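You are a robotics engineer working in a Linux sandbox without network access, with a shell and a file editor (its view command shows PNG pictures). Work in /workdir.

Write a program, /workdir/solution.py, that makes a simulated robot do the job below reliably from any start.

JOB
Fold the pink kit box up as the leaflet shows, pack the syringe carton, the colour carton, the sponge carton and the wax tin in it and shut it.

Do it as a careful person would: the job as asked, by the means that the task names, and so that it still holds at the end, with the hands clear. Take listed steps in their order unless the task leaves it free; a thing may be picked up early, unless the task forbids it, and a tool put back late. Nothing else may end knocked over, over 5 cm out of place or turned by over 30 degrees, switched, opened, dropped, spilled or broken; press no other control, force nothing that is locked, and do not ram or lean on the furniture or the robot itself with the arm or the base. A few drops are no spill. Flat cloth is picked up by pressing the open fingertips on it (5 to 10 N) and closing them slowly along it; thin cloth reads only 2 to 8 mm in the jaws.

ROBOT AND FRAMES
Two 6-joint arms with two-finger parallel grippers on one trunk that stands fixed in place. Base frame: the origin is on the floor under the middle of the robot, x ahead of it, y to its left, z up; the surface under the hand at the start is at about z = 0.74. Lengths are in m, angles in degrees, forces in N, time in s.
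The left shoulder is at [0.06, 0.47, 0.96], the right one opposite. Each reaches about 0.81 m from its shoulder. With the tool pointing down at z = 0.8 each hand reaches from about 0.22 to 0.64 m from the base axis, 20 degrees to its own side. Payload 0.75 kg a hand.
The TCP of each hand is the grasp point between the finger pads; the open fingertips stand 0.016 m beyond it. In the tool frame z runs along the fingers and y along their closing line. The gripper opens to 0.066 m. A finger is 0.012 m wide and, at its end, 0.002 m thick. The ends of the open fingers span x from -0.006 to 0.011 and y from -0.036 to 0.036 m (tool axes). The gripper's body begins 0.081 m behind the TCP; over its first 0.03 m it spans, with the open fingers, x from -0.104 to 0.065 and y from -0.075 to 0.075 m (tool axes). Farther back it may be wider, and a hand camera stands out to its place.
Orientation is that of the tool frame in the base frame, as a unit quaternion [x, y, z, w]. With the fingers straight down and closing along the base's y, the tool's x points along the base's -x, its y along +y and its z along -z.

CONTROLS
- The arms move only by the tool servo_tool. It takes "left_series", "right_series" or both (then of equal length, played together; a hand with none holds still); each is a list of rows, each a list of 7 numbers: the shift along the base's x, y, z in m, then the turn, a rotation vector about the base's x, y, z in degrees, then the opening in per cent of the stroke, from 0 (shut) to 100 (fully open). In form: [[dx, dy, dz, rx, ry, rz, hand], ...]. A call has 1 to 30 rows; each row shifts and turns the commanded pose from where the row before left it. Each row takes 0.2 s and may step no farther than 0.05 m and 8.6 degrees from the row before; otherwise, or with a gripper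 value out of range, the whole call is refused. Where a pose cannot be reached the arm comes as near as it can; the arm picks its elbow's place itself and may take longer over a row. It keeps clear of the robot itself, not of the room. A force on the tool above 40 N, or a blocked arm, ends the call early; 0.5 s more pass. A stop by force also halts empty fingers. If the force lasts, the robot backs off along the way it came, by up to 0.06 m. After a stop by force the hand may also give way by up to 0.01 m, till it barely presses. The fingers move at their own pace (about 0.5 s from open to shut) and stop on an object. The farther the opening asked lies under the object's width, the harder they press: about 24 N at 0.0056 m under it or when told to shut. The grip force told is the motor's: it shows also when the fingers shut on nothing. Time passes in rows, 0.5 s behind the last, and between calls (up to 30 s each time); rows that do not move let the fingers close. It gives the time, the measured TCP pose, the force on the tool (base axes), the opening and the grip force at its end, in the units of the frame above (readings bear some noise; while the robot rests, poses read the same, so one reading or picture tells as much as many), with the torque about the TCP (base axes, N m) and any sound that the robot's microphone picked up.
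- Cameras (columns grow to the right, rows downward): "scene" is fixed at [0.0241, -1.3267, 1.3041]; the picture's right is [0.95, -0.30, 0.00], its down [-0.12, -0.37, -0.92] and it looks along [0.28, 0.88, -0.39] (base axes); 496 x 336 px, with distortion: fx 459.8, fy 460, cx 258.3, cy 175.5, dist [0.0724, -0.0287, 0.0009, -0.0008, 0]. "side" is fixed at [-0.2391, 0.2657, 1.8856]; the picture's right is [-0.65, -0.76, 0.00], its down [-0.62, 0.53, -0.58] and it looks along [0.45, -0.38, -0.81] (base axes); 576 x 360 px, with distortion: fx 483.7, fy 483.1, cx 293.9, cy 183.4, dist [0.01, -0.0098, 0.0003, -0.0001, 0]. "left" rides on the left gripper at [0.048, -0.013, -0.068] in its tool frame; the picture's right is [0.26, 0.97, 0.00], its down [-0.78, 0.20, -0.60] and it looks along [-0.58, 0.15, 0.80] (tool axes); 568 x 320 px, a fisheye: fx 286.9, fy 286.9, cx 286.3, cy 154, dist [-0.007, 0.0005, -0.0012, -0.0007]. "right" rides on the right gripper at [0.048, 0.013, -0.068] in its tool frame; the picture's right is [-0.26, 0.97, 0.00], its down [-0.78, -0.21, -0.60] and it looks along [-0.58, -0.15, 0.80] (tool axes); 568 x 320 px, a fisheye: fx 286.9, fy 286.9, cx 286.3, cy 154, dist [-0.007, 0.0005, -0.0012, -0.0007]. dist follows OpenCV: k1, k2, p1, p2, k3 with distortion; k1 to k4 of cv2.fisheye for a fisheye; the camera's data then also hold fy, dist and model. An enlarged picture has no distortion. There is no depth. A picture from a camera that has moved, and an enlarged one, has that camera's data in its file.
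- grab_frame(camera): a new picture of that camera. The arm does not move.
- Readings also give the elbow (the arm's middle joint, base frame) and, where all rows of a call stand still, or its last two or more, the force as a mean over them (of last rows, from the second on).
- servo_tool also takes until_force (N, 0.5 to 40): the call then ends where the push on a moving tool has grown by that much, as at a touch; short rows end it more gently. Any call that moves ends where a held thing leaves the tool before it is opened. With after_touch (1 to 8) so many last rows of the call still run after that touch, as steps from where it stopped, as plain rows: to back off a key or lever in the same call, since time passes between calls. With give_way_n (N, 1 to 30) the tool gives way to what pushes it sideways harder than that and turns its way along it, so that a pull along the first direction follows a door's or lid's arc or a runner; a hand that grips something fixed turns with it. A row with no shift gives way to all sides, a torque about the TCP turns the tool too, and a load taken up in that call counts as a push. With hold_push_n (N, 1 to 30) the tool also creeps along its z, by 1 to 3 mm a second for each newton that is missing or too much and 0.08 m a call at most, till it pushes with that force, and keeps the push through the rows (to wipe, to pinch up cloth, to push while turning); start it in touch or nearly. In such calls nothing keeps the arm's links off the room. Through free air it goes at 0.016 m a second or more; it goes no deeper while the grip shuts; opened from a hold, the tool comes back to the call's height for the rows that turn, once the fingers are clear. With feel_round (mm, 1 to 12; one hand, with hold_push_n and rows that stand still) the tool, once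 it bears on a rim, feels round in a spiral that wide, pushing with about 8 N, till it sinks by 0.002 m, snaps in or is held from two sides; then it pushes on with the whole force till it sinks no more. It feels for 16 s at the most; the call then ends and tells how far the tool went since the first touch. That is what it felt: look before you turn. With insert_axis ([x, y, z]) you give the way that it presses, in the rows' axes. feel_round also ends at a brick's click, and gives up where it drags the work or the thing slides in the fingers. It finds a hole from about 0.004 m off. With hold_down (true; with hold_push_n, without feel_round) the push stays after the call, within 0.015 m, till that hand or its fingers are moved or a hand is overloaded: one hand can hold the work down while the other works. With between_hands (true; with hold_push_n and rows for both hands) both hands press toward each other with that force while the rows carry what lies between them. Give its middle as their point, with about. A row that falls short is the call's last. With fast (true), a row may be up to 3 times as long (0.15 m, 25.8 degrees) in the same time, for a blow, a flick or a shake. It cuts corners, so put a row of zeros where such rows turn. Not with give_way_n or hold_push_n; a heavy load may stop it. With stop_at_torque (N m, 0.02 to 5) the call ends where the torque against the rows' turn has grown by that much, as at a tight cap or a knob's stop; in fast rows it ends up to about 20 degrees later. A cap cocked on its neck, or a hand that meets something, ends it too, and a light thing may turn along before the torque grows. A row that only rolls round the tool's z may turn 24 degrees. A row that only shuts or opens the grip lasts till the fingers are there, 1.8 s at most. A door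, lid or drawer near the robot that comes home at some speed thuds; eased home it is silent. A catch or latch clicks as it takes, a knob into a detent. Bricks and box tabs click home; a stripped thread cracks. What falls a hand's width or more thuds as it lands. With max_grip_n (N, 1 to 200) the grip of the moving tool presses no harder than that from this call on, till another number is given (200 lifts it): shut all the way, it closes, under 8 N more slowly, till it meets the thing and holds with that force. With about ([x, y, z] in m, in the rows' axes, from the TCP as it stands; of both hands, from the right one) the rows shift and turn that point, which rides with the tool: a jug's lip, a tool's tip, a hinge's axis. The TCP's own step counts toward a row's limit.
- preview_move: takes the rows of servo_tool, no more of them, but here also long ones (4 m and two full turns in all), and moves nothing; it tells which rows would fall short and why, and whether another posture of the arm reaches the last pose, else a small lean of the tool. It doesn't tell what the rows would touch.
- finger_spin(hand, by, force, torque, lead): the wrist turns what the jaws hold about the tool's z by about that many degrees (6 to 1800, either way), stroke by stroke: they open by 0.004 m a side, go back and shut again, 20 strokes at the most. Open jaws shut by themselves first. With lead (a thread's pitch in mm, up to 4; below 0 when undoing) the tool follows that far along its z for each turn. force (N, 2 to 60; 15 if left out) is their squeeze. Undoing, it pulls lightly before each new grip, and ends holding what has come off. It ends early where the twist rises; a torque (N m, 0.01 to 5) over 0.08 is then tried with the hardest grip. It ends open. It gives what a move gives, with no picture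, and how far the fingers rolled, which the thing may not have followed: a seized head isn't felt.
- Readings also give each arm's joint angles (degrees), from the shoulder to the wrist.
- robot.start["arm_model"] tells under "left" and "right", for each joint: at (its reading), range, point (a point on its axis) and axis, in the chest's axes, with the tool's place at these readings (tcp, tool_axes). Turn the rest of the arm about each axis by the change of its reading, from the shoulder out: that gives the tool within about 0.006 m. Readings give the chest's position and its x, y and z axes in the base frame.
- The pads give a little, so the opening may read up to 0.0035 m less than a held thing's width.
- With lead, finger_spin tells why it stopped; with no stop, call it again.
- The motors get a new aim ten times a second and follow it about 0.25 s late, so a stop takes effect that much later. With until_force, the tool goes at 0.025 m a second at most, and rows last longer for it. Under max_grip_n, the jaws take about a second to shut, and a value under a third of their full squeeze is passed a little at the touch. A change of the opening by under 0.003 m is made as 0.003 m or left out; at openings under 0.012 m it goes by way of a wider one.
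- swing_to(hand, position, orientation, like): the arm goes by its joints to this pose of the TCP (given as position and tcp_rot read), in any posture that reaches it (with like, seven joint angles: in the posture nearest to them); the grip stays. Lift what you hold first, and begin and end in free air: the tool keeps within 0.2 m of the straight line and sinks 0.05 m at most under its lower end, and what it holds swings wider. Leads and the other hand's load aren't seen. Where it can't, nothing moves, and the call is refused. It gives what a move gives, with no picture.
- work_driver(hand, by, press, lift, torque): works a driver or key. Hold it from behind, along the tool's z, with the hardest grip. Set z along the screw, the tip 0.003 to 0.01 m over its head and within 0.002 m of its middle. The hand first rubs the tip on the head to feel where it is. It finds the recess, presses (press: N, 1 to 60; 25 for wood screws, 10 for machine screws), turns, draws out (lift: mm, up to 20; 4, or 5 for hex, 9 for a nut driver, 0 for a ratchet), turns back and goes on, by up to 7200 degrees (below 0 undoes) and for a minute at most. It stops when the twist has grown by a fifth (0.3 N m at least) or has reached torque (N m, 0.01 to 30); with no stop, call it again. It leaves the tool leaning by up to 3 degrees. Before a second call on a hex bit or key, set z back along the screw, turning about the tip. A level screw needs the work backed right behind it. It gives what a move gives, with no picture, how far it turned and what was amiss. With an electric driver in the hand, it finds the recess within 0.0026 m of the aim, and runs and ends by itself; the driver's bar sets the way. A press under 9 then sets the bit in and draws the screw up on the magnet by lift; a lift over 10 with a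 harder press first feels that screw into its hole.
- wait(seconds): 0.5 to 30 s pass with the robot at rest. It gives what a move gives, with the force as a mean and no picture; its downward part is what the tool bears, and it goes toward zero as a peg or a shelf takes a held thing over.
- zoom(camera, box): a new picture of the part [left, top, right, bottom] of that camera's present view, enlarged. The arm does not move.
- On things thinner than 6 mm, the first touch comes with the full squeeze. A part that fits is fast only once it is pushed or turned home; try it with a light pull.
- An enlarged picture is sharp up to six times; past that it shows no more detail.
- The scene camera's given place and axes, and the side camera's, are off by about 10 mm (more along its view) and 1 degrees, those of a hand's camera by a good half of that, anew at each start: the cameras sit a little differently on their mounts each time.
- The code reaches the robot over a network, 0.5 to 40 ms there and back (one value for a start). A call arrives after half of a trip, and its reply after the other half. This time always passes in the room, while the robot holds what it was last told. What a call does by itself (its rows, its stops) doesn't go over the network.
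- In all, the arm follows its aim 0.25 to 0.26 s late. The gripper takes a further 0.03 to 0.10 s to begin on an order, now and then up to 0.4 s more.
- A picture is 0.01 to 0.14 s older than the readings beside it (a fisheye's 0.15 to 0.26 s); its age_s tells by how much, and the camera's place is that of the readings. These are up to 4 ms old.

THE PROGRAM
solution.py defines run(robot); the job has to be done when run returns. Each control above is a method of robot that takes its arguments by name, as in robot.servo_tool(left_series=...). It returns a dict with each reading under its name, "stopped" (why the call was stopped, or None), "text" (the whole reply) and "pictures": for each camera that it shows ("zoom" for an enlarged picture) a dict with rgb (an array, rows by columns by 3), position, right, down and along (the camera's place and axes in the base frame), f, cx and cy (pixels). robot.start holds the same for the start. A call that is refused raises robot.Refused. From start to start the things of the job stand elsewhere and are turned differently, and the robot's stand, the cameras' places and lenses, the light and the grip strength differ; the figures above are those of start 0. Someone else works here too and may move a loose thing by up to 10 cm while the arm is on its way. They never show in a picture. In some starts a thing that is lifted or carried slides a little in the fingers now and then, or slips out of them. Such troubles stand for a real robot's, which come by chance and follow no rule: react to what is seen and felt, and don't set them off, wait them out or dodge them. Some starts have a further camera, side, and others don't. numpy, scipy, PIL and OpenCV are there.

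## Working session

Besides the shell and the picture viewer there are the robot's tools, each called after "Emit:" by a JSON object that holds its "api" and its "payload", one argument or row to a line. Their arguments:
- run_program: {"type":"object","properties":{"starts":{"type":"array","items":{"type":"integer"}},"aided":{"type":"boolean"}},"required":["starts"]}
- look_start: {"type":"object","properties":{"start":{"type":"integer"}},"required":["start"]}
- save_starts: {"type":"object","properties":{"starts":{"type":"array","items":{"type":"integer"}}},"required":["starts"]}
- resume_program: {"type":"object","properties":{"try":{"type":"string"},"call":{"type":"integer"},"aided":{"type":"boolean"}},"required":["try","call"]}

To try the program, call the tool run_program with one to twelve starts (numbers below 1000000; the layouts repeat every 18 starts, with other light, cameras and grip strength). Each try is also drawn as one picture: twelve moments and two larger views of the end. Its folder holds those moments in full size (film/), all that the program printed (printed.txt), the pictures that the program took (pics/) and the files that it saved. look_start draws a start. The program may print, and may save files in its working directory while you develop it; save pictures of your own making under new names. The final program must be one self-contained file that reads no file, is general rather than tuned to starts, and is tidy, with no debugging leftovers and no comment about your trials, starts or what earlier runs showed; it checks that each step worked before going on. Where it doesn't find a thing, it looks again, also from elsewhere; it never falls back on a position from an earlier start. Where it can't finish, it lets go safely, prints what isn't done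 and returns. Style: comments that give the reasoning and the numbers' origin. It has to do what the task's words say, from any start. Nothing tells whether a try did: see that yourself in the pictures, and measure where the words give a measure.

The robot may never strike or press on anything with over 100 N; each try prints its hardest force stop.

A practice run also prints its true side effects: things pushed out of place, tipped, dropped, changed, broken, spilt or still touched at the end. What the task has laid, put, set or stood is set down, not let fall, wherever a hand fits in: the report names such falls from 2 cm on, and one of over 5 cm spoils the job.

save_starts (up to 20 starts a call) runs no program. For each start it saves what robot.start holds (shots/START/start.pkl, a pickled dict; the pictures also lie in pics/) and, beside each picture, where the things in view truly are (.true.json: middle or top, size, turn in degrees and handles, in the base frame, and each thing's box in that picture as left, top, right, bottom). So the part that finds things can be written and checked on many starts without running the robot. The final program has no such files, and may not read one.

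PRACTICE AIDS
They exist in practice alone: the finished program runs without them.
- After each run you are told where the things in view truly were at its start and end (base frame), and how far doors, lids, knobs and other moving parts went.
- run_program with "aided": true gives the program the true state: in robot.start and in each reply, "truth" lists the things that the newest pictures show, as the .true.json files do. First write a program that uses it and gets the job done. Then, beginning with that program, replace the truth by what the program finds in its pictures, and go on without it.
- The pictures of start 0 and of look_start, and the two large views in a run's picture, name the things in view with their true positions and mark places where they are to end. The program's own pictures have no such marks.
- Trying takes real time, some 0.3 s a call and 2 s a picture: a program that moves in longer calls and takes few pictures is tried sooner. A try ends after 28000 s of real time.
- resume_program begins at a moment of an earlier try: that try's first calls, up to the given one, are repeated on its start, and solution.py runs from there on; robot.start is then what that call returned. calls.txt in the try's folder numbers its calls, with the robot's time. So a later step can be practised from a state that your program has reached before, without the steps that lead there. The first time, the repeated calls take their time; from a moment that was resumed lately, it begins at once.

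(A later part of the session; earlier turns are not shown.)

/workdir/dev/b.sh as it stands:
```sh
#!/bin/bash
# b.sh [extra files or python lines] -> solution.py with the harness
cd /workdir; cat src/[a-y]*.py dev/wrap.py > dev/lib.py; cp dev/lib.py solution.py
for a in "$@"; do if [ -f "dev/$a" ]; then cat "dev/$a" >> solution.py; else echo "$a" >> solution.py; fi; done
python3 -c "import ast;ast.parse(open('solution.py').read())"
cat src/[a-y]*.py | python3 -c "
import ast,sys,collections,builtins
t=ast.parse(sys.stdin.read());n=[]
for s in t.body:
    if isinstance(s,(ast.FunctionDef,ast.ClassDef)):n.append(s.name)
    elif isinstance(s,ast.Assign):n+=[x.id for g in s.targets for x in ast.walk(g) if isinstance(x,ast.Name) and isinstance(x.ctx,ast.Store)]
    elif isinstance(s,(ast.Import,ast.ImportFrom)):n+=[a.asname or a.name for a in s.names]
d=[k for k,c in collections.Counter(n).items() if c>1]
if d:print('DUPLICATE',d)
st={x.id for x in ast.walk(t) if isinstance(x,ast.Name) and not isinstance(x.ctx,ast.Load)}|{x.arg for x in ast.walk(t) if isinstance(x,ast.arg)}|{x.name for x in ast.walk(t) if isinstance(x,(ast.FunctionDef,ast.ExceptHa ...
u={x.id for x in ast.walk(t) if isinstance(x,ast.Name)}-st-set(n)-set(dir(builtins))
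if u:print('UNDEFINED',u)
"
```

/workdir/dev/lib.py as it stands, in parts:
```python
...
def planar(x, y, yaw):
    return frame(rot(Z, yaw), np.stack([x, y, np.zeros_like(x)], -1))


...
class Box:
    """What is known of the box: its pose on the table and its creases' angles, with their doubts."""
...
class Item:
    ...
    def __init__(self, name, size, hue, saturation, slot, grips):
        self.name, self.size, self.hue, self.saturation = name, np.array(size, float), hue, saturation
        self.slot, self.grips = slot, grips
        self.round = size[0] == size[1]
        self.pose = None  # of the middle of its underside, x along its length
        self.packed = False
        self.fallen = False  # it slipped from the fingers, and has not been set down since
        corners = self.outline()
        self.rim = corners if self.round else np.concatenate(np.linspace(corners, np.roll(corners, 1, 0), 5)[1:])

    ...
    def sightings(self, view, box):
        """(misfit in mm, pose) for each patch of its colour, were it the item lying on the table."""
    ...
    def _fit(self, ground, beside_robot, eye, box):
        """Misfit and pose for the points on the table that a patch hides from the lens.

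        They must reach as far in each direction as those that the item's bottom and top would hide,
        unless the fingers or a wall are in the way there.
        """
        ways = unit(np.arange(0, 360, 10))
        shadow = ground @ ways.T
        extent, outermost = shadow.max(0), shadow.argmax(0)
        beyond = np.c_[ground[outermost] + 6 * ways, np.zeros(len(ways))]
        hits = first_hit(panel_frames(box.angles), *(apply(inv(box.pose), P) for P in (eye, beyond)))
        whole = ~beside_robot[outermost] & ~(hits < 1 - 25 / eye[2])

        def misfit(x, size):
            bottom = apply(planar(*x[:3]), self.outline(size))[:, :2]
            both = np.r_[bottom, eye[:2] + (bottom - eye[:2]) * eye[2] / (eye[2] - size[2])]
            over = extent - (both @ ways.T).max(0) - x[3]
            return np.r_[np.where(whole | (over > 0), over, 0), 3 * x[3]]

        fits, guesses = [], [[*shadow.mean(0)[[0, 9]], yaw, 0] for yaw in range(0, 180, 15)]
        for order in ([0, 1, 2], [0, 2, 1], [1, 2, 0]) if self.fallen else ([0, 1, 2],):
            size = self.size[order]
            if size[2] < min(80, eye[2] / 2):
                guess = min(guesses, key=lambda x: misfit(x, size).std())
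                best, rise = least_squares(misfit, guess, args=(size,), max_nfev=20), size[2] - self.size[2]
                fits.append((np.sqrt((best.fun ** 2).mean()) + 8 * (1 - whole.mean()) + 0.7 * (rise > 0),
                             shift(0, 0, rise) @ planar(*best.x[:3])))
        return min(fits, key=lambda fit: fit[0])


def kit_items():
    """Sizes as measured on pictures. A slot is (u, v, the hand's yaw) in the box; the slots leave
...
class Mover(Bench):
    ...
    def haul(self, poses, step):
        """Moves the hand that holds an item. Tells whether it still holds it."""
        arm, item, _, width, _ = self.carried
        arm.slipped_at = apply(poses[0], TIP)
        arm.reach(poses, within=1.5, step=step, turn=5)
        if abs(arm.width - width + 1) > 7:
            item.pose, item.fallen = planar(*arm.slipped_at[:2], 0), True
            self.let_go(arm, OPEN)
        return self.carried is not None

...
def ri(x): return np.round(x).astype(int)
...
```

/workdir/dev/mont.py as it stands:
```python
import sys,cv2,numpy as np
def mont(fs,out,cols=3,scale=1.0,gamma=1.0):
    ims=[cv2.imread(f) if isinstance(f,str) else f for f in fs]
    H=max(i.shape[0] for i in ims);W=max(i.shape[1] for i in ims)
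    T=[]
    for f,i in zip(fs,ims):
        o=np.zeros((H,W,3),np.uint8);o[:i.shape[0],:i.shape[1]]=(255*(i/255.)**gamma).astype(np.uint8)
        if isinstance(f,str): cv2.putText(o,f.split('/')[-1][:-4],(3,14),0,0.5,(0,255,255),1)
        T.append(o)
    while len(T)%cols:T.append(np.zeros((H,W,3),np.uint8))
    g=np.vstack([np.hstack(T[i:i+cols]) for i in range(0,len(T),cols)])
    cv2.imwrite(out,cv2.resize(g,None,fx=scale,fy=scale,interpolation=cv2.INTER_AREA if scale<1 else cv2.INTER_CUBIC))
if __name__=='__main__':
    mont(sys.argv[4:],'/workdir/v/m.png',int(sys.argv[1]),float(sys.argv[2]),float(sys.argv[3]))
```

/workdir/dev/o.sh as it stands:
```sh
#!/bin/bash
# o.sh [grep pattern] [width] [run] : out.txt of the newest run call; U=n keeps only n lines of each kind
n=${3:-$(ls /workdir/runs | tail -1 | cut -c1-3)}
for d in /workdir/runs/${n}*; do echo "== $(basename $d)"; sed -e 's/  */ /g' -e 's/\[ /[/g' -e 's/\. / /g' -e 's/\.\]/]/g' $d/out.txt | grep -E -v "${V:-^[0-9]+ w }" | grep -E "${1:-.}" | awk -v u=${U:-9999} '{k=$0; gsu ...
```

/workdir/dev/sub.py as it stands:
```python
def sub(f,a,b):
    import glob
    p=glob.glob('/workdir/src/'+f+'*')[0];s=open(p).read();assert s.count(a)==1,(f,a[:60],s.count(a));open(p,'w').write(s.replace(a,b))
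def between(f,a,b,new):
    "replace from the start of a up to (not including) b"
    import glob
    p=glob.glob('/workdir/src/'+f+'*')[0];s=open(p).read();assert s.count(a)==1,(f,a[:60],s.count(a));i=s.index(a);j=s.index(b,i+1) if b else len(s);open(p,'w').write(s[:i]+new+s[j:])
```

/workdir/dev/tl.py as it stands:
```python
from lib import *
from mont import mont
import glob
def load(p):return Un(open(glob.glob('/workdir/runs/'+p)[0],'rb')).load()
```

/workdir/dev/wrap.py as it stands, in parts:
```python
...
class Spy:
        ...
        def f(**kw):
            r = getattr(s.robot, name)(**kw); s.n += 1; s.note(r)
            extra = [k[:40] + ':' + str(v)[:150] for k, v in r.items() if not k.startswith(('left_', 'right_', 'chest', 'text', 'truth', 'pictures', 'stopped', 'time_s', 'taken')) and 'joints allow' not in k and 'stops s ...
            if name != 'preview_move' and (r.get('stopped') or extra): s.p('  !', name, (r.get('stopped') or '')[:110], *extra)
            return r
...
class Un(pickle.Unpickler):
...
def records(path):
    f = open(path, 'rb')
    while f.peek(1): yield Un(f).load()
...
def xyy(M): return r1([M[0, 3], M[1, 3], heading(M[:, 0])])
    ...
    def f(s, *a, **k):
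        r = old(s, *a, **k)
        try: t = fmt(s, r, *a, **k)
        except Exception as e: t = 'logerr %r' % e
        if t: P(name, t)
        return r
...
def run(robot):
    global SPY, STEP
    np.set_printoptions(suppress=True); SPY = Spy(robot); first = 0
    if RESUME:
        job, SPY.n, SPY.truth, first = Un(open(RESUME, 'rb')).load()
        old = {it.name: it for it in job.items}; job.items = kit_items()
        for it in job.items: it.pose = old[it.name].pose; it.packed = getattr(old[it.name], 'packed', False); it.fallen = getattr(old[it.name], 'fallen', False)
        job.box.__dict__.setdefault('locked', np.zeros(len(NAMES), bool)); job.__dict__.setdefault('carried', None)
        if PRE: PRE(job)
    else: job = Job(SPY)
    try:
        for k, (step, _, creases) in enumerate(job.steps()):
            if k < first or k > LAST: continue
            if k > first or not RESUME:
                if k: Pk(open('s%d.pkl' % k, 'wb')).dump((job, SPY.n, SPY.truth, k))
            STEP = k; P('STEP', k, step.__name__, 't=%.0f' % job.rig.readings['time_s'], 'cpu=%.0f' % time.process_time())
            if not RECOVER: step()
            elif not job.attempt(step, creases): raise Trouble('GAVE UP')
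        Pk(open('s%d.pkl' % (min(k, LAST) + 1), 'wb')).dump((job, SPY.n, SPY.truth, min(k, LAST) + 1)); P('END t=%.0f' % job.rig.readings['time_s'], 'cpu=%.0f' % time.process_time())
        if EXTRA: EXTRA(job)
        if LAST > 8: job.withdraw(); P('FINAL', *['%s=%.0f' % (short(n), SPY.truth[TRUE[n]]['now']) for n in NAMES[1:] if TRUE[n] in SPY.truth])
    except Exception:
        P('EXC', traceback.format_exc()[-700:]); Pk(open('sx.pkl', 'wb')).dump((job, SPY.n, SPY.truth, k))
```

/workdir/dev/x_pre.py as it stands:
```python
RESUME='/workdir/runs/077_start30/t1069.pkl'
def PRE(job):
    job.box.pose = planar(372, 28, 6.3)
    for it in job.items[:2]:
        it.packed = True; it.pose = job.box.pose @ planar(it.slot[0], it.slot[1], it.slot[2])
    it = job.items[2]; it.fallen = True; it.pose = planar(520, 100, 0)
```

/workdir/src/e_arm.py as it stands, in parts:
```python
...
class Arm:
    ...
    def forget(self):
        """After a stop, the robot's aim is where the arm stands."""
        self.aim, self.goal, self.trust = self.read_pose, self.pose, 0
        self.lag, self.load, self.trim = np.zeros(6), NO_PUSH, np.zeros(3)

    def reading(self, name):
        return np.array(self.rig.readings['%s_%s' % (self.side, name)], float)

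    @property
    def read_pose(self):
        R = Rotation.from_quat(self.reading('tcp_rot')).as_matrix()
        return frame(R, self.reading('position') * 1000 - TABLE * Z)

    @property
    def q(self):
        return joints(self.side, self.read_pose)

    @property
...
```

```bash
cd /workdir/dev; cat > /tmp/e.py <<'EOF'
from sub import *
sub('d_', '''        self.fallen = False  # it slipped from the fingers, and has not been set down since
''', '''        self.fallen = False  # it slipped from the fingers, and has not been set down since
        self.stances = [self.size]  # its length, width and height in each way that it may lie
''')
sub('d_', '''        for order in ([0, 1, 2], [0, 2, 1], [1, 2, 0]) if self.fallen else ([0, 1, 2],):
            size = self.size[order]
''', '''        for size in self.stances:
''')
sub('d_', '''    @property
    def standing(self):''', '''    def fell(self, point):
        """Notes that it has slipped from the fingers over a point: it may have landed on any side."""
        self.pose, self.fallen = planar(*point[:2], 0), True
        self.stances = [self.size[order] for order in ([0, 1, 2], [0, 2, 1], [1, 2, 0])]

    @property
    def standing(self):''')
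sub('g_', '''            item.pose, item.fallen = planar(*arm.slipped_at[:2], 0), True
''', '''            item.fell(arm.slipped_at)
''')
EOF
PYTHONPATH=.:$PYTHONPATH python3 /tmp/e.py
sed -i "s/it.fallen = getattr(old\[it.name\], 'fallen', False)/it.fallen = getattr(old[it.name], 'fallen', False); it.stances = getattr(old[it.name], 'stances', it.stances)/" wrap.py
sed -i 's/it.fallen = True; it.pose = planar(520, 100, 0)/it.fell((556, 98))/' x_pre.py; echo "    job.rig.wait(1); job.left.forget() if hasattr(job.left,'forget') else None" >> x_pre.py; ./b.sh x_pre.py; cat ../src/e_arm.py
```

```text
# ---------------------------------------------------------------------------------------- the arms

# Measured on the robot, from the shoulder out: how stiffly each motor holds its aim (N m per
# degree), and by how many degrees friction leaves it short of it.
STIFFNESS = np.array([1.6, 4.0, 3.6, 0.75, 1.2, 0.2])
FRICTION = np.array([0.37, 0.8, 0.33, 0.22, 0.18, 0.33])
# The hand's outermost points in the tool frame: the ends of the fingers' rail, the bracket, the
# camera, the fingers' roots and the wrist. The first three follow the sizes given in the task.
HULL = np.array([(x, y, z) for xs, ys, zs in (((-14, 14), (-75, 75), (-81, -111)),
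                                              ((-104,), (-22, 22), (-81, -130)),
                                              ((65,), (-25, 25), (-68, -100)),
                                              ((-22, 28), (-60, 60), (-40,)),
                                              ((-35, 35), (-35, 35), (-200,)))
                 for x in xs for y in ys for z in zs], float)
PLATFORM = np.array([170.0, 90.0])  # x and z of the front upper edge of the robot's own platform
# The joints' ranges in robot.start['arm_model'] less a margin, and without the straight wrist.
JOINT_RANGE = np.array([(-168, -100, 0, -168, 12, -168), (168, 68.5, 165, 168, 122, 168)])
NO_PUSH = np.zeros(3)
FELL_SHORT = 'it fell short'


class Arm:
    """One arm, moved by the true pose of its tool.

    The true joint angles are the read ones plus `offset`. The rows of servo_tool are steps of a
    commanded pose that cannot be read, so `aim` keeps book of it. Each aim lies beyond its goal by
    the friction, and by what the soft joints give under the force that the tool is to exert.
    """

    def __init__(self, rig, side):
        self.rig, self.side = rig, side
        self.offset = np.zeros(6)
        picture = rig.readings['pictures'][side]
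        u, _, v = np.linalg.svd(np.column_stack([picture[k] for k in ('right', 'down', 'along')]))
        self.mount = inv(self.read_pose) @ frame(u @ v, np.multiply(picture['position'], 1000) - TABLE * Z)
        self.balance = np.ones(3, np.float32)
        self.opening = self.width
        self.finger = 0  # which fingertip bears the load: +-1 as in hand(), 0 for the middle
        self.slipped_at = None
        self.forget()

    def forget(self):
        """After a stop, the robot's aim is where the arm stands."""
        self.aim, self.goal, self.trust = self.read_pose, self.pose, 0
        self.lag, self.load, self.trim = np.zeros(6), NO_PUSH, np.zeros(3)

    def reading(self, name):
        return np.array(self.rig.readings['%s_%s' % (self.side, name)], float)

    @property
    def read_pose(self):
        R = Rotation.from_quat(self.reading('tcp_rot')).as_matrix()
        return frame(R, self.reading('position') * 1000 - TABLE * Z)

    @property
    def q(self):
        return joints(self.side, self.read_pose)

    @property
    def pose(self):
        return forward(self.side, self.q + self.offset)

    @property
    def width(self):
        return float(self.reading('gripper_width')) * 1000

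    @property
    def miss(self):
        """From the fingertips to where they should be."""
        return apply(self.goal, TIP) - apply(self.pose, TIP)

    def look(self):
        return View(self.rig.call('grab_frame', camera=self.side)['pictures'][self.side], self)

    def room(self, M, push=NO_PUSH):
        """How many mm the arm has to spare at a pose (or many), pushing with a force."""
        q = joints(self.side, M) - self.offset
        q = q + torques(self.side, q, TIP, push) / STIFFNESS
        # By preview_move, the robot refuses aims with the wrist beyond 598 mm, with the hand near
        # the arm's own foot, or with HULL within 6 mm of PLATFORM.
        aim = forward(self.side, q)
        spare = [593 - norm(wrist(self.side, P), axis=-1) for P in (M, aim)]
        spare.append(norm((apply(M[..., None, :, :], HULL) - SHOULDER[self.side])[..., :2], axis=-1).min(-1) - 140)
        for P, keep in ((M, 0), (aim, 9)):
            beyond = apply(P[..., None, :, :], HULL)[..., ::2] - PLATFORM
            gap = np.where((beyond > 0).all(-1), norm(beyond, axis=-1), beyond.max(-1))
            spare.append(gap.min(-1) - keep)
        # The last joint must not get there by way of a full turn. A degree counts as 3 mm.
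        q[..., 5] = wrap(q[..., 5] - q[..., 0] + self._yaw(M)) + q[..., 0] - self._yaw(M)
        spare.append(3 * np.minimum(q - JOINT_RANGE[0], JOINT_RANGE[1] - q).min(-1))
        if self.rig.leaflet:
            spare.append(self.rig.leaflet.distance(apply(M[..., None, :, :], HULL)).min(-1) - 8)
        return np.min(spare, 0)

    def _yaw(self, M):
        """The hand's yaw as in hand(), counted through the middle of the wrist's range."""
        middle = -45 if self.side == 'left' else 45
        turn = np.degrees(np.arctan2(-M[..., 1, 0] - M[..., 0, 1], M[..., 1, 1] - M[..., 0, 0]))
        return wrap(turn - middle) + middle

    def _split(self, M):
        """Tip, lean and yaw: in these terms paths are straight and never wind the wrist up."""
        sideways = np.cross(M[:3, 2], Z)
        lean = sideways / (norm(sideways) + 1e-12) * np.degrees(np.arctan2(norm(sideways), -M[2, 2]))
        return np.r_[apply(M, TIP), lean, self._yaw(M)]

    def within_reach(self, M):
        """The pose, drawn in toward the shoulder if the arm would have to be stretched straight."""
        w = wrist(self.side, M)
        return frame(p=w * min(0, 595 / norm(w) - 1)) @ M

    def _path(self, poses, openings, step, turn):
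        a, was, path = self._split(self.goal), self.opening, []
        for M, opening in zip(poses, openings):
            b = self._split(M)
            count = int(max(norm(b[:3] - a[:3]) / step, norm(b[3:] - a[3:]) / turn, 0.01) - 1e-6) + 1
            for k in np.arange(1, count + 1) / count:
                x = a + (b - a) * k
                R = Rotation.from_rotvec(x[3:6], degrees=True).as_matrix() @ rot(Z, x[6]) @ DOWN
                path.append((self.within_reach(frame(R, x[:3] - R @ TIP)), was + (opening - was) * k))
            a, was = b, opening
        return path

    def move(self, poses, opening=None, push=None, step=25, turn=6, rest=0, **options):
        """Runs through poses, then rests for some rows. Returns why the robot stopped, or None.

        `opening` is one width, taken up at once, or one for each pose. The force that the tool
        exerts goes over to `push` along the way. `step` and `turn` are the most for a row.
        """
        poses = np.reshape(poses, (-1, 4, 4))
        if np.ndim(opening) == 0:
            self.opening = self.opening if opening is None else opening
            opening = [self.opening] * len(poses)
        path = self._path(poses, opening, step, turn)
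        loads = np.linspace(self.load, self.load if push is None else push, len(path) + 1)[1:]
        plan = [(*point, load) for point, load in zip(path, loads)]
        plan += plan[-1:] * rest
        if norm(wrist(self.side, poses[-1])) > 612:
            raise Trouble('the %s arm does not reach its goal' % self.side)
        while plan:
            rows = [self._row(*point) for point in plan[:30]]
            reply = self.rig.call('servo_tool', **{self.side + '_series': rows}, **options)
            short = re.search(r'out of reach.*?row (\d+)', reply['text'], re.S)
            astray = 'out of reach' in reply['text'] or norm(self.miss) > 35
            stopped = reply['stopped'] or (FELL_SHORT if astray else None)
            # Card that slides off a pad ends a call just as a lost load does; the move goes on.
            slipped = stopped and re.search(r'row (\d+).*held thing left', stopped)
            if stopped:
                self.forget()
            if slipped:
                self.slipped_at = apply(self.pose, TIP)
                plan = plan[int(slipped[1]):] or (plan[-1:] if len(plan) > 1 else [])
            elif stopped == FELL_SHORT and short and int(short[1]) < len(plan) - rest and norm(
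                    apply(plan[int(short[1]) - 1][0], TIP) - apply(self.pose, TIP)) < 15:
                plan = plan[int(short[1]):]  # a point on the way may be missed by a little
            elif stopped:
                return stopped
            else:
                plan = plan[30:]
        return None

    def _row(self, M, opening, load):
        q = joints(self.side, M)
        # Friction changes sides as soon as a joint's goal has moved by a tenth of a degree.
        self.lag = np.clip(self.lag + (q - joints(self.side, self.goal)) / 0.06, -1, 1)
        q = q - self.offset
        point = TIP + Y * self.finger * min(opening + 3, OPEN) / 2
        aim = forward(self.side, q + FRICTION * self.lag + torques(self.side, q, point, load) / STIFFNESS)
        way = aim[:3, 3] + self.trim - self.aim[:3, 3]
        turn = Rotation.from_matrix(aim[:3, :3] @ self.aim[:3, :3].T).as_rotvec(degrees=True)
        part = min(1, 49 / (norm(way) + 1e-9), 8.5 / (norm(turn) + 1e-9))  # a row's limits
        R = Rotation.from_rotvec(turn * part, degrees=True).as_matrix()
        self.aim = frame(R @ self.aim[:3, :3], self.aim[:3, 3] + way * part)
        self.goal, self.opening, self.load = M, opening, load
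        return np.r_[way * part / 1000, turn * part, np.clip(100 * opening / OPEN, 0, 100)].tolist()

    def reach(self, poses, opening=None, within=None, **options):
        """Moves through free air and comes to rest, with `within` that near to the last pose."""
        poses = np.reshape(poses, (-1, 4, 4))
        for _ in range(4):
            self.goal, self.load, self.trim = self.pose, NO_PUSH, np.zeros(3)
            stopped = self.move(poses, opening, rest=3, **options)
            if stopped == FELL_SHORT and norm(apply(poses[-1], TIP) - apply(self.pose, TIP)) < (within or 20):
                return
            if stopped:
                raise Trouble('the %s arm was stopped: %s' % (self.side, stopped))
            # Nothing touches the tool, so what a moved joint misses by is an error in the books.
            wrong = (self.q + self.offset - joints(self.side, self.goal)) * abs(self.lag)
            self.aim = forward(self.side, joints(self.side, self.aim) + wrong * (0.6 if self.trust else 1))
            self.trust += 1
            if within is None or norm(self.miss) < within:
                return
            poses = poses[-1:]

    def make_up(self, rows=2):
        """Under load: aims farther by most of what the tips still miss, by 12 mm in all at most."""
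        self.trim = self.trim + 0.7 * self.miss
        self.trim *= min(1, 12 / (norm(self.trim) + 1e-9))
        if rows:
            self.move([self.goal] * rows)

    def travel(self, M, height, opening=None, within=None):
        """Goes to a pose by way of a height that clears whatever lies between."""
        ends = [self.pose, M]
        over = [shift(0, 0, max(0, height - apply(P, TIP)[2])) @ P for P in ends]
        near = norm(ends[0][:2, 3] - M[:2, 3]) < 15 and norm(untwist(inv(ends[0]) @ M)[3:]) < 10
        self.reach([M] if near else [*over, M], opening, within, step=35, turn=7)

    def grip(self, opening, force=200, rows=6):
        """Opens or shuts the jaws in place; under a force limit they need over a second."""
        return self.move([self.goal] * rows, opening, max_grip_n=force)


class Rig:
    """The robot: its latest readings, its two arms, and the leaflet that they must keep clear of."""

    def __init__(self, robot):
        self.robot, self.readings, self.leaflet, self.clicks = robot, robot.start, None, 0
        self.left, self.right = Arm(self, 'left'), Arm(self, 'right')
        self.arms = (self.left, self.right)

    def call(self, name, **arguments):
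        try:
            reply = getattr(self.robot, name)(**arguments)
        except self.robot.Refused as refusal:
            raise Trouble('the robot refused %s: %s' % (name, refusal)) from refusal
        if 'left_position' in reply:
            self.readings = reply
        self.clicks += str(reply.get('heard')).count('click')
        return reply

    def wait(self, seconds):
        stopped = self.call('wait', seconds=float(seconds))['stopped']
        for arm in self.arms:
            if stopped and arm.side in stopped:
                arm.forget()


def looking_at(target, distance, yaw=0, lean=0, toward=0):
    """Tool pose whose camera has the target in the part of its picture that the fingers leave free."""
    R = hand((0, 0, 0), yaw, lean, toward)[:3, :3]
    # The lens sits at (48, 0, -68); that free part lies 22 degrees ahead of the fingers' axis.
    return frame(R, np.asarray(target, float) - R @ ((48, 0, -68) + distance * rot(Y, -22) @ Z))


class Calibration:
    """Joint offsets and camera mounts that make all pictures of the resting box agree."""

    def __init__(self, rig, views):
        self.arms = rig.arms
        self.mounts, weights = [], []
        for arm in self.arms:
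            mount, information = fit_mount([v for v in views if v.arm is arm])
            arm.mount = mount
            self.mounts.append(mount)
            # Offsets are 1 to 2 degrees a joint.
            weights.append(np.block([[np.eye(6) / 1.7, np.zeros((6, 6))],
                                     [np.zeros((6, 6)), np.linalg.cholesky(information).T]]))
        self.weights = np.array(weights)
        self.x = np.zeros((2, 12))
        self.places, self.sightings = [], []

    def begin(self, pose):
        """Starts a series of pictures during which the box stays where it is."""
        self.places.append([*pose[:2, 3], heading(pose[:, 0])])

    def add(self, view, fit):
        C = inv(view.pose) @ fit.pose
        # The fit's own doubt, and 0.4 mm and 0.08 degrees that the joints add from pose to pose.
        doubt = inv(fit.information + np.diag(np.r_[np.full(6, 1e-4), np.full(len(NAMES), 1.0)]))[:6, :6]
        swing = np.eye(6)
        swing[:3, 3:] = np.radians(np.cross(inv(C)[:3, 3], np.eye(3))).T
        doubt += swing @ np.diag(np.repeat([0.4, 0.08], 3) ** 2) @ swing.T
        self.sightings.append((self.arms.index(view.arm), view.q, len(self.places) - 1, inv(C),
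                               np.linalg.cholesky(inv(doubt)).T))

    def _misfits(self, x):
        own, places = x[:24].reshape(2, 12), x[24:].reshape(-1, 3)
        mounts = [remount(mount, part[6:]) for mount, part in zip(self.mounts, own)]
        out = [(self.weights @ own[..., None]).ravel()]
        for k, q, place, seen, weight in self.sightings:
            camera = forward(self.arms[k].side, q + own[k, :6]) @ mounts[k]
            misfit = weight @ untwist(seen @ inv(camera) @ planar(*places[place]))
            # A picture that disagrees with the rest by far counts for little.
            out.append(misfit / (1 + (misfit ** 2).sum() / 30) ** 0.25)
        return np.concatenate(out)

    def solve(self):
        """Sets the arms' calibration and returns the box's pose."""
        x = least_squares(self._misfits, np.r_[self.x.ravel(), np.ravel(self.places)], max_nfev=12).x
        self.x, self.places = x[:24].reshape(2, 12), list(x[24:].reshape(-1, 3))
        for arm, mount, part in zip(self.arms, self.mounts, self.x):
            arm.offset, arm.mount = part[:6], remount(mount, part[6:])
            arm.goal = arm.pose
        return planar(*self.places[-1])
```

```bash
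cd /workdir/dev; sed -i 's/it.fell((556, 98))/it.fell((560, 180))/; $d' x_pre.py; echo "    job.rig.readings = SPY.start; [a.forget() for a in job.rig.arms]" >> x_pre.py; ./b.sh x_pre.py LAST=7
```

```text
(no output)
```

Emit:
{"api": "resume_program", "payload": {
  "try": "084_start30",
  "call": 1486,
  "aided": true
}}

```text
start 30: the program ran to its end; ended at 4370 s after 568 calls; force stops 0; side effects: none; picture: runs/086_start30/film.png
truly, at the start (base frame, m): pink kit box middle [0.264, -0.184, 0.741], turned -170.0 degrees; syringe carton middle [0.368, 0.061, 0.749], turned 7.0 degrees; pink kit box inside top [0.264, -0.185, 0.743], turned -170.0 degrees; colour carton middle [0.359, 0.231, 0.749], turned 80.0 degrees; sponge carton middle [0.495, 0.06, 0.749], turned 150.0 degrees; wax tin middle [0.243, 0.14, 0.749], turned -43.0 degrees; pink kit box inner wall middle [0.238, -0.032, 0.741], turned to 0.0 degrees (shut 90.0, open 0.0); pink kit box left front ear middle [0.36, -0.063, 0.741], turned to -0.0 degrees (shut 90.0, open 0.0); pink kit box wall top middle [0.242, -0.058, 0.741], turned to -0.0 degrees (shut 90.0, open 0.0); pink kit box left side middle [0.377, -0.164, 0.741], turned to 0.0 degrees (shut 90.0, open 0.0); pink kit box front wall middle [0.247, -0.085, 0.741], turned to -0.0 degrees (shut 90.0, open 0.0); pink kit box back wall middle [0.28, -0.282, 0.741], turned to -0.0 degrees (shut 90.0, open 0.0); pink kit box left back ear middle [0.394, -0.262, 0.741], turned to 0.0 degrees (shut 90.0, open 0.0); pink kit box right side middle [0.15, -0.203, 0.741], turned to 0.0 degrees (shut 90.0, open 0.0); pink kit box right back ear middle [0.167, -0.301, 0.741], turned to 0.0 degrees (shut 90.0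, open 0.0); pink kit box lid middle [0.296, -0.376, 0.741], turned to 0.0 degrees (shut 90.0, open 0.0)
truly, at the end (base frame, m): pink kit box middle [0.355, 0.026, 0.741], turned -180.0 degrees; syringe carton middle [0.358, -0.025, 0.752], turned 0.0 degrees; pink kit box inside top [0.355, 0.024, 0.743], turned -180.0 degrees; colour carton middle [0.423, 0.044, 0.752], turned 91.0 degrees; sponge carton middle [0.406, 0.035, 0.771], turned 90.0 degrees; wax tin middle [0.309, 0.036, 0.752], turned 169.0 degrees; pink kit box lid flap middle [0.355, -0.25, 0.758], turned to 61.2 degrees (shut 90.0, open 0.0); pink kit box right lid wing middle [0.27, -0.172, 0.759], turned to 95.6 degrees (shut 90.0, open 0.0); pink kit box wall top middle [0.355, 0.099, 0.789], turned to 90.4 degrees (shut 90.0, open 0.0); pink kit box right front ear middle [0.292, 0.099, 0.765], turned to 89.6 degrees (shut 90.0, open 0.0); pink kit box front wall middle [0.355, 0.103, 0.765], turned to 89.4 degrees (shut 90.0, open 0.0); pink kit box lid middle [0.355, -0.169, 0.742], turned to -0.0 degrees (shut 90.0, open 0.0); pink kit box inner wall middle [0.355, 0.095, 0.765], turned to 88.8 degrees (shut 90.0, open 0.0); pink kit box left lid wing middle [0.44, -0.173, 0.759], turned to 97.0 degrees (shut 90.0, open 0.0); pink kit box left front ear middle [0.418, 0.099, 0.765], turned to 89.6 degrees (shut 90.0, open 0.0); box leaflet middle [0.625, -0.325, 0.873], turned -95.0 degrees
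truly, parts that move: pink kit box inner wall turns from 90 (shut) to 0 (open) degrees: 0 at the start, 0 to 88.8 on the way, 88.8 at the end; pink kit box left front ear turns from 90 (shut) to 0 (open) degrees: -0 at the start, -0 to 89.6 on the way, 89.6 at the end; pink kit box wall top turns from 90 (shut) to 0 (open) degrees: -0 at the start, -0 to 90.5 on the way, 90.4 at the end; pink kit box left side turns from 90 (shut) to 0 (open) degrees: 0 at the start, 0 to 89.4 on the way, 89.2 at the end; pink kit box front wall turns from 90 (shut) to 0 (open) degrees: -0 at the start, -0 to 89.4 on the way, 89.4 at the end; pink kit box back wall turns from 90 (shut) to 0 (open) degrees: -0 at the start, -0 to -0 on the way, 0 at the end; pink kit box left back ear turns from 90 (shut) to 0 (open) degrees: 0 at the start, 0 to 92.1 on the way, 92.1 at the end; pink kit box right side turns from 90 (shut) to 0 (open) degrees: 0 at the start, 0 to 89.5 on the way, 89.3 at the end
pack: the colour carton was not found
pack: the colour carton was not found
```

```bash
cd /workdir/dev; U=3 ./o.sh 'rake|pick|bring|TROUBLE|EXC|END|LOST' 160
```

```text
== 086_start30
1095 rake spo to [425 25 96]
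1112 rake spo to [408 23 96]
1135 rake spo to [384 21 94]
1196 pick wax l True at [255 239 151] err [5.3 -5 0 ] lean 0 w 47.0 G 7.6
1205 haul LOST
1216 pick wax l True at [272 169 15] err [3.9 -5.7 0 ] lean 0 w 47.3 G 6.3
1225 bring [272 180 0]
1236 pick spo l True at [347 33 85] err [0.1 -1.7 -0.8] lean 0 w 39.1 G 6.9
1247 bring [368 180 90]
1259 pick syr l True at [374 -20 0] err ? lean 0 w 29.3 G 7.3
1271 bring [488 168 0]
1286 pick syr l True at [486 167 0] err ? lean 0 w 29.3 G 7.4
1319 pick spo l True at [366 175 92] err ? lean 0 w 55.0 G 6.3
1413 TROUBLE Trouble('the colour carton was not found') find<inspect_box<pack<attempt
1430 pick wax l True at [273 182 150] err [4.6 -5.1 0 ] lean 0 w 47.0 G 5.7
1515 pick spo l True at [415 38 91] err [14.8 -3.7 0.1] lean 0 w 55.9 G 5.1
1542 pick spo l True at [416 193 2] err [5.9 -5.6 -0.2] lean 0 w 54.9 G 7.0
1634 TROUBLE Trouble('the colour carton was not found') find<inspect_box<pack<attempt
1637 END t=4370 cpu=79
```

```bash
cd /workdir/dev; cat t_i.py | head -30; cat > t_s.py <<'EOF'
from tl import *
it = kit_items()[2]; it.fell((560,180)); job = load('084_start30/s8.pkl')[0]
k=0
for rec in records('/workdir/runs/084_start30/data.pkl'):
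    if rec[0]=='sight' and 1478<rec[1]<1765:
        name, views, T = rec[2], rec[3], rec[-1]
        k+=1
        if k%5 and rec[1]>1500 and rec[1]<1700: continue
        for v in views[:2]:
            s = sorted(it.sightings(v, job.box), key=lambda f:f[0])[:1]
            t = T.get('sponge carton') if isinstance(T,dict) else None
            print(rec[1], [(round(m,1), xyy(M), round(M[2,3])) for m,M in s], t and (np.round(np.array(t['centre'])*1000), t['yaw']))
EOF
grep -n "record('sight'" wrap.py | cut -c1-200; python3 t_s.py | head -50
```

```text
# t_i.py run:call ... -> montage of sight records with their sightings
from tl import *
ims=[]
for a in sys.argv[1:]:
    run,c=a.split(':');c=int(c)
    for r in records('/workdir/runs/%s/data.pkl'%run):
        if r[0]=='sight' and r[1]>=c:
            _,n,view,name,pose,angles,T=r;box=Box();box.pose,box.angles=pose,angles
            it=[i for i in kit_items() if i.name==name][0];t=T.get(name)
            S=it.sightings(view,box);im=view.rgb[...,::-1].copy();im[view.blind]=im[view.blind]//2+np.uint8((90,0,0))
            for m,M in S:
                for z in (0,19):cv2.polylines(im,[np.int32(view.project(apply(inv(view.pose)@shift(0,0,z)@M,it.outline())))],True,(0,255,0),1)
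            cv2.putText(im,'%s %d %s'%(run[4:],n,name[:3]),(3,14),0,.5,(0,255,255));ims.append(im)
            print(run,n,name[:3],'true',t and (ri(np.array(t['centre'][:2])*1000),round(t['yaw'])),[(round(m,1),ri(xyy(M)).tolist()) for m,M in S]);break
mont(ims,'/workdir/v/m.png',2,1.0,0.8)
83:    if len(views) == 1: record('sight', views[0], item.name, s.box.pose, s.box.angles.copy(), SPY.fresh)Traceback (most recent call last):
  File "/workdir/dev/t_s.py", line 10, in <module>
    s = sorted(it.sightings(v, job.box), key=lambda f:f[0])[:1]
               ~~~~~~~~~~~~^^^^^^^^^^^^
  File "/workdir/dev/lib.py", line 662, in sightings
    own, saturation, value = self._own_colour(view.smooth * view.arm.balance)
                                              ^^^^^^^^^^^
AttributeError: 'str' object has no attribute 'smooth'
```

```bash
cd /workdir/dev; cat > t_s.py <<'EOF'
from tl import *
it = kit_items()[2]; it.fell((560,180)); k=0
for r in records('/workdir/runs/084_start30/data.pkl'):
    if r[0]=='sight' and 1195<r[1]<1765 and r[3]==it.name:
        _,n,view,name,pose,angles,T=r;box=Box();box.pose,box.angles=pose,angles
        k+=1
        if k%3: continue
        s = sorted(it.sightings(view, box), key=lambda f:f[0])[:1]; t=T.get(name)
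        print(n, [(float(round(m,1)), ri(xyy(M)).tolist(), round(M[2,3])) for m,M in s], t and (ri(np.array(t['centre'])*1000), round(t['yaw'])))
EOF
python3 t_s.py | head -50
```

```text
1201 [(1.4, [508, 106, 95], 21)] (array([505, 111, 760]), 97)
1205 [(2.7, [507, 106, 96], 21)] (array([505, 111, 760]), 97)
1228 [(4.4, [507, 106, 96], 21)] (array([505, 111, 760]), 97)
1232 [(1.6, [507, 106, 96], 21)] (array([505, 111, 760]), 97)
1255 [(2.7, [506, 105, 96], 21)] (array([505, 111, 760]), 97)
1259 [(1.2, [506, 105, 96], 21)] (array([505, 111, 760]), 97)
1282 [(2.5, [507, 105, 96], 21)] (array([505, 111, 760]), 97)
1286 [(1.1, [506, 105, 96], 21)] (array([505, 111, 760]), 97)
1300 [(2.2, [510, 106, 96], 21)] (array([508, 111, 760]), 96)
1304 [(1.5, [510, 106, 95], 21)] (array([508, 111, 760]), 96)
1327 [(1.1, [510, 105, 96], 21)] (array([508, 111, 760]), 96)
1337 [(1.4, [510, 106, 96], 21)] (array([508, 111, 760]), 96)
1341 [(1.6, [511, 106, 95], 21)] (array([508, 111, 760]), 96)
1384 [(1.3, [548, 100, 95], 21)] (array([544, 106, 760]), 97)
1388 [(1.2, [547, 100, 96], 21)] (array([544, 106, 760]), 97)
1401 [(1.2, [555, 101, 97], 21)] (array([552, 108, 760]), 98)
1415 [(1.4, [555, 102, 101], 21)] (array([554, 108, 760]), 101)
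1419 [(1.3, [557, 102, 101], 21)] (array([554, 108, 760]), 101)
1457 [(0.7, [563, 101, 100], 0)] None
1482 [(0.6, [560, 184, 92], 0)] None
1502 [(1.3, [576, 177, 152], 37)] (array([572, 183, 768]), -120)
1506 [(1.4, [584, 171, 148], 21)] (array([572, 183, 768]), -120)
1529 [(1.3, [584, 170, 146], 21)] (array([572, 183, 768]), -120)
1533 [(1.5, [576, 176, 151], 37)] (array([572, 183, 768]), -120)
1560 [(1.2, [575, 176, 150], 37)] (array([572, 183, 768]), -120)
1564 [(1.2, [575, 176, 150], 37)] (array([572, 183, 768]), -120)
1587 [(1.3, [575, 176, 150], 37)] (array([572, 183, 768]), -120)
1591 [(1.2, [574, 176, 150], 37)] (array([572, 183, 768]), -120)
1614 [(1.3, [575, 177, 151], 37)] (array([572, 183, 768]), -120)
1620 [(1.4, [583, 171, 147], 21)] (array([572, 183, 768]), -120)
1624 [(1.6, [576, 176, 151], 37)] (array([572, 183, 768]), -120)
1647 [(1.3, [584, 170, 147], 21)] (array([572, 183, 768]), -120)
1651 [(1.5, [583, 172, 147], 21)] (array([572, 183, 768]), -120)
1674 [(2.7, [589, 170, 152], 21)] (array([572, 183, 768]), -120)
1678 [(1.3, [583, 171, 147], 21)] (array([572, 183, 768]), -120)
1682 [(1.5, [576, 176, 151], 37)] (array([572, 183, 768]), -120)
1705 [(1.4, [584, 170, 146], 21)] (array([572, 183, 768]), -120)
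1709 [(1.6, [583, 171, 147], 21)] (array([572, 183, 768]), -120)
1750 [(2.5, [585, 199, 66], 0)] None
```

```bash
cd /workdir/dev; ./b.sh; tail -2 ../solution.py | cut -c1-100
```

```text
    except Exception:
        P('EXC', traceback.format_exc()[-700:]); Pk(open('sx.pkl', 'wb')).dump((job, SPY.n, SPY.trut
```

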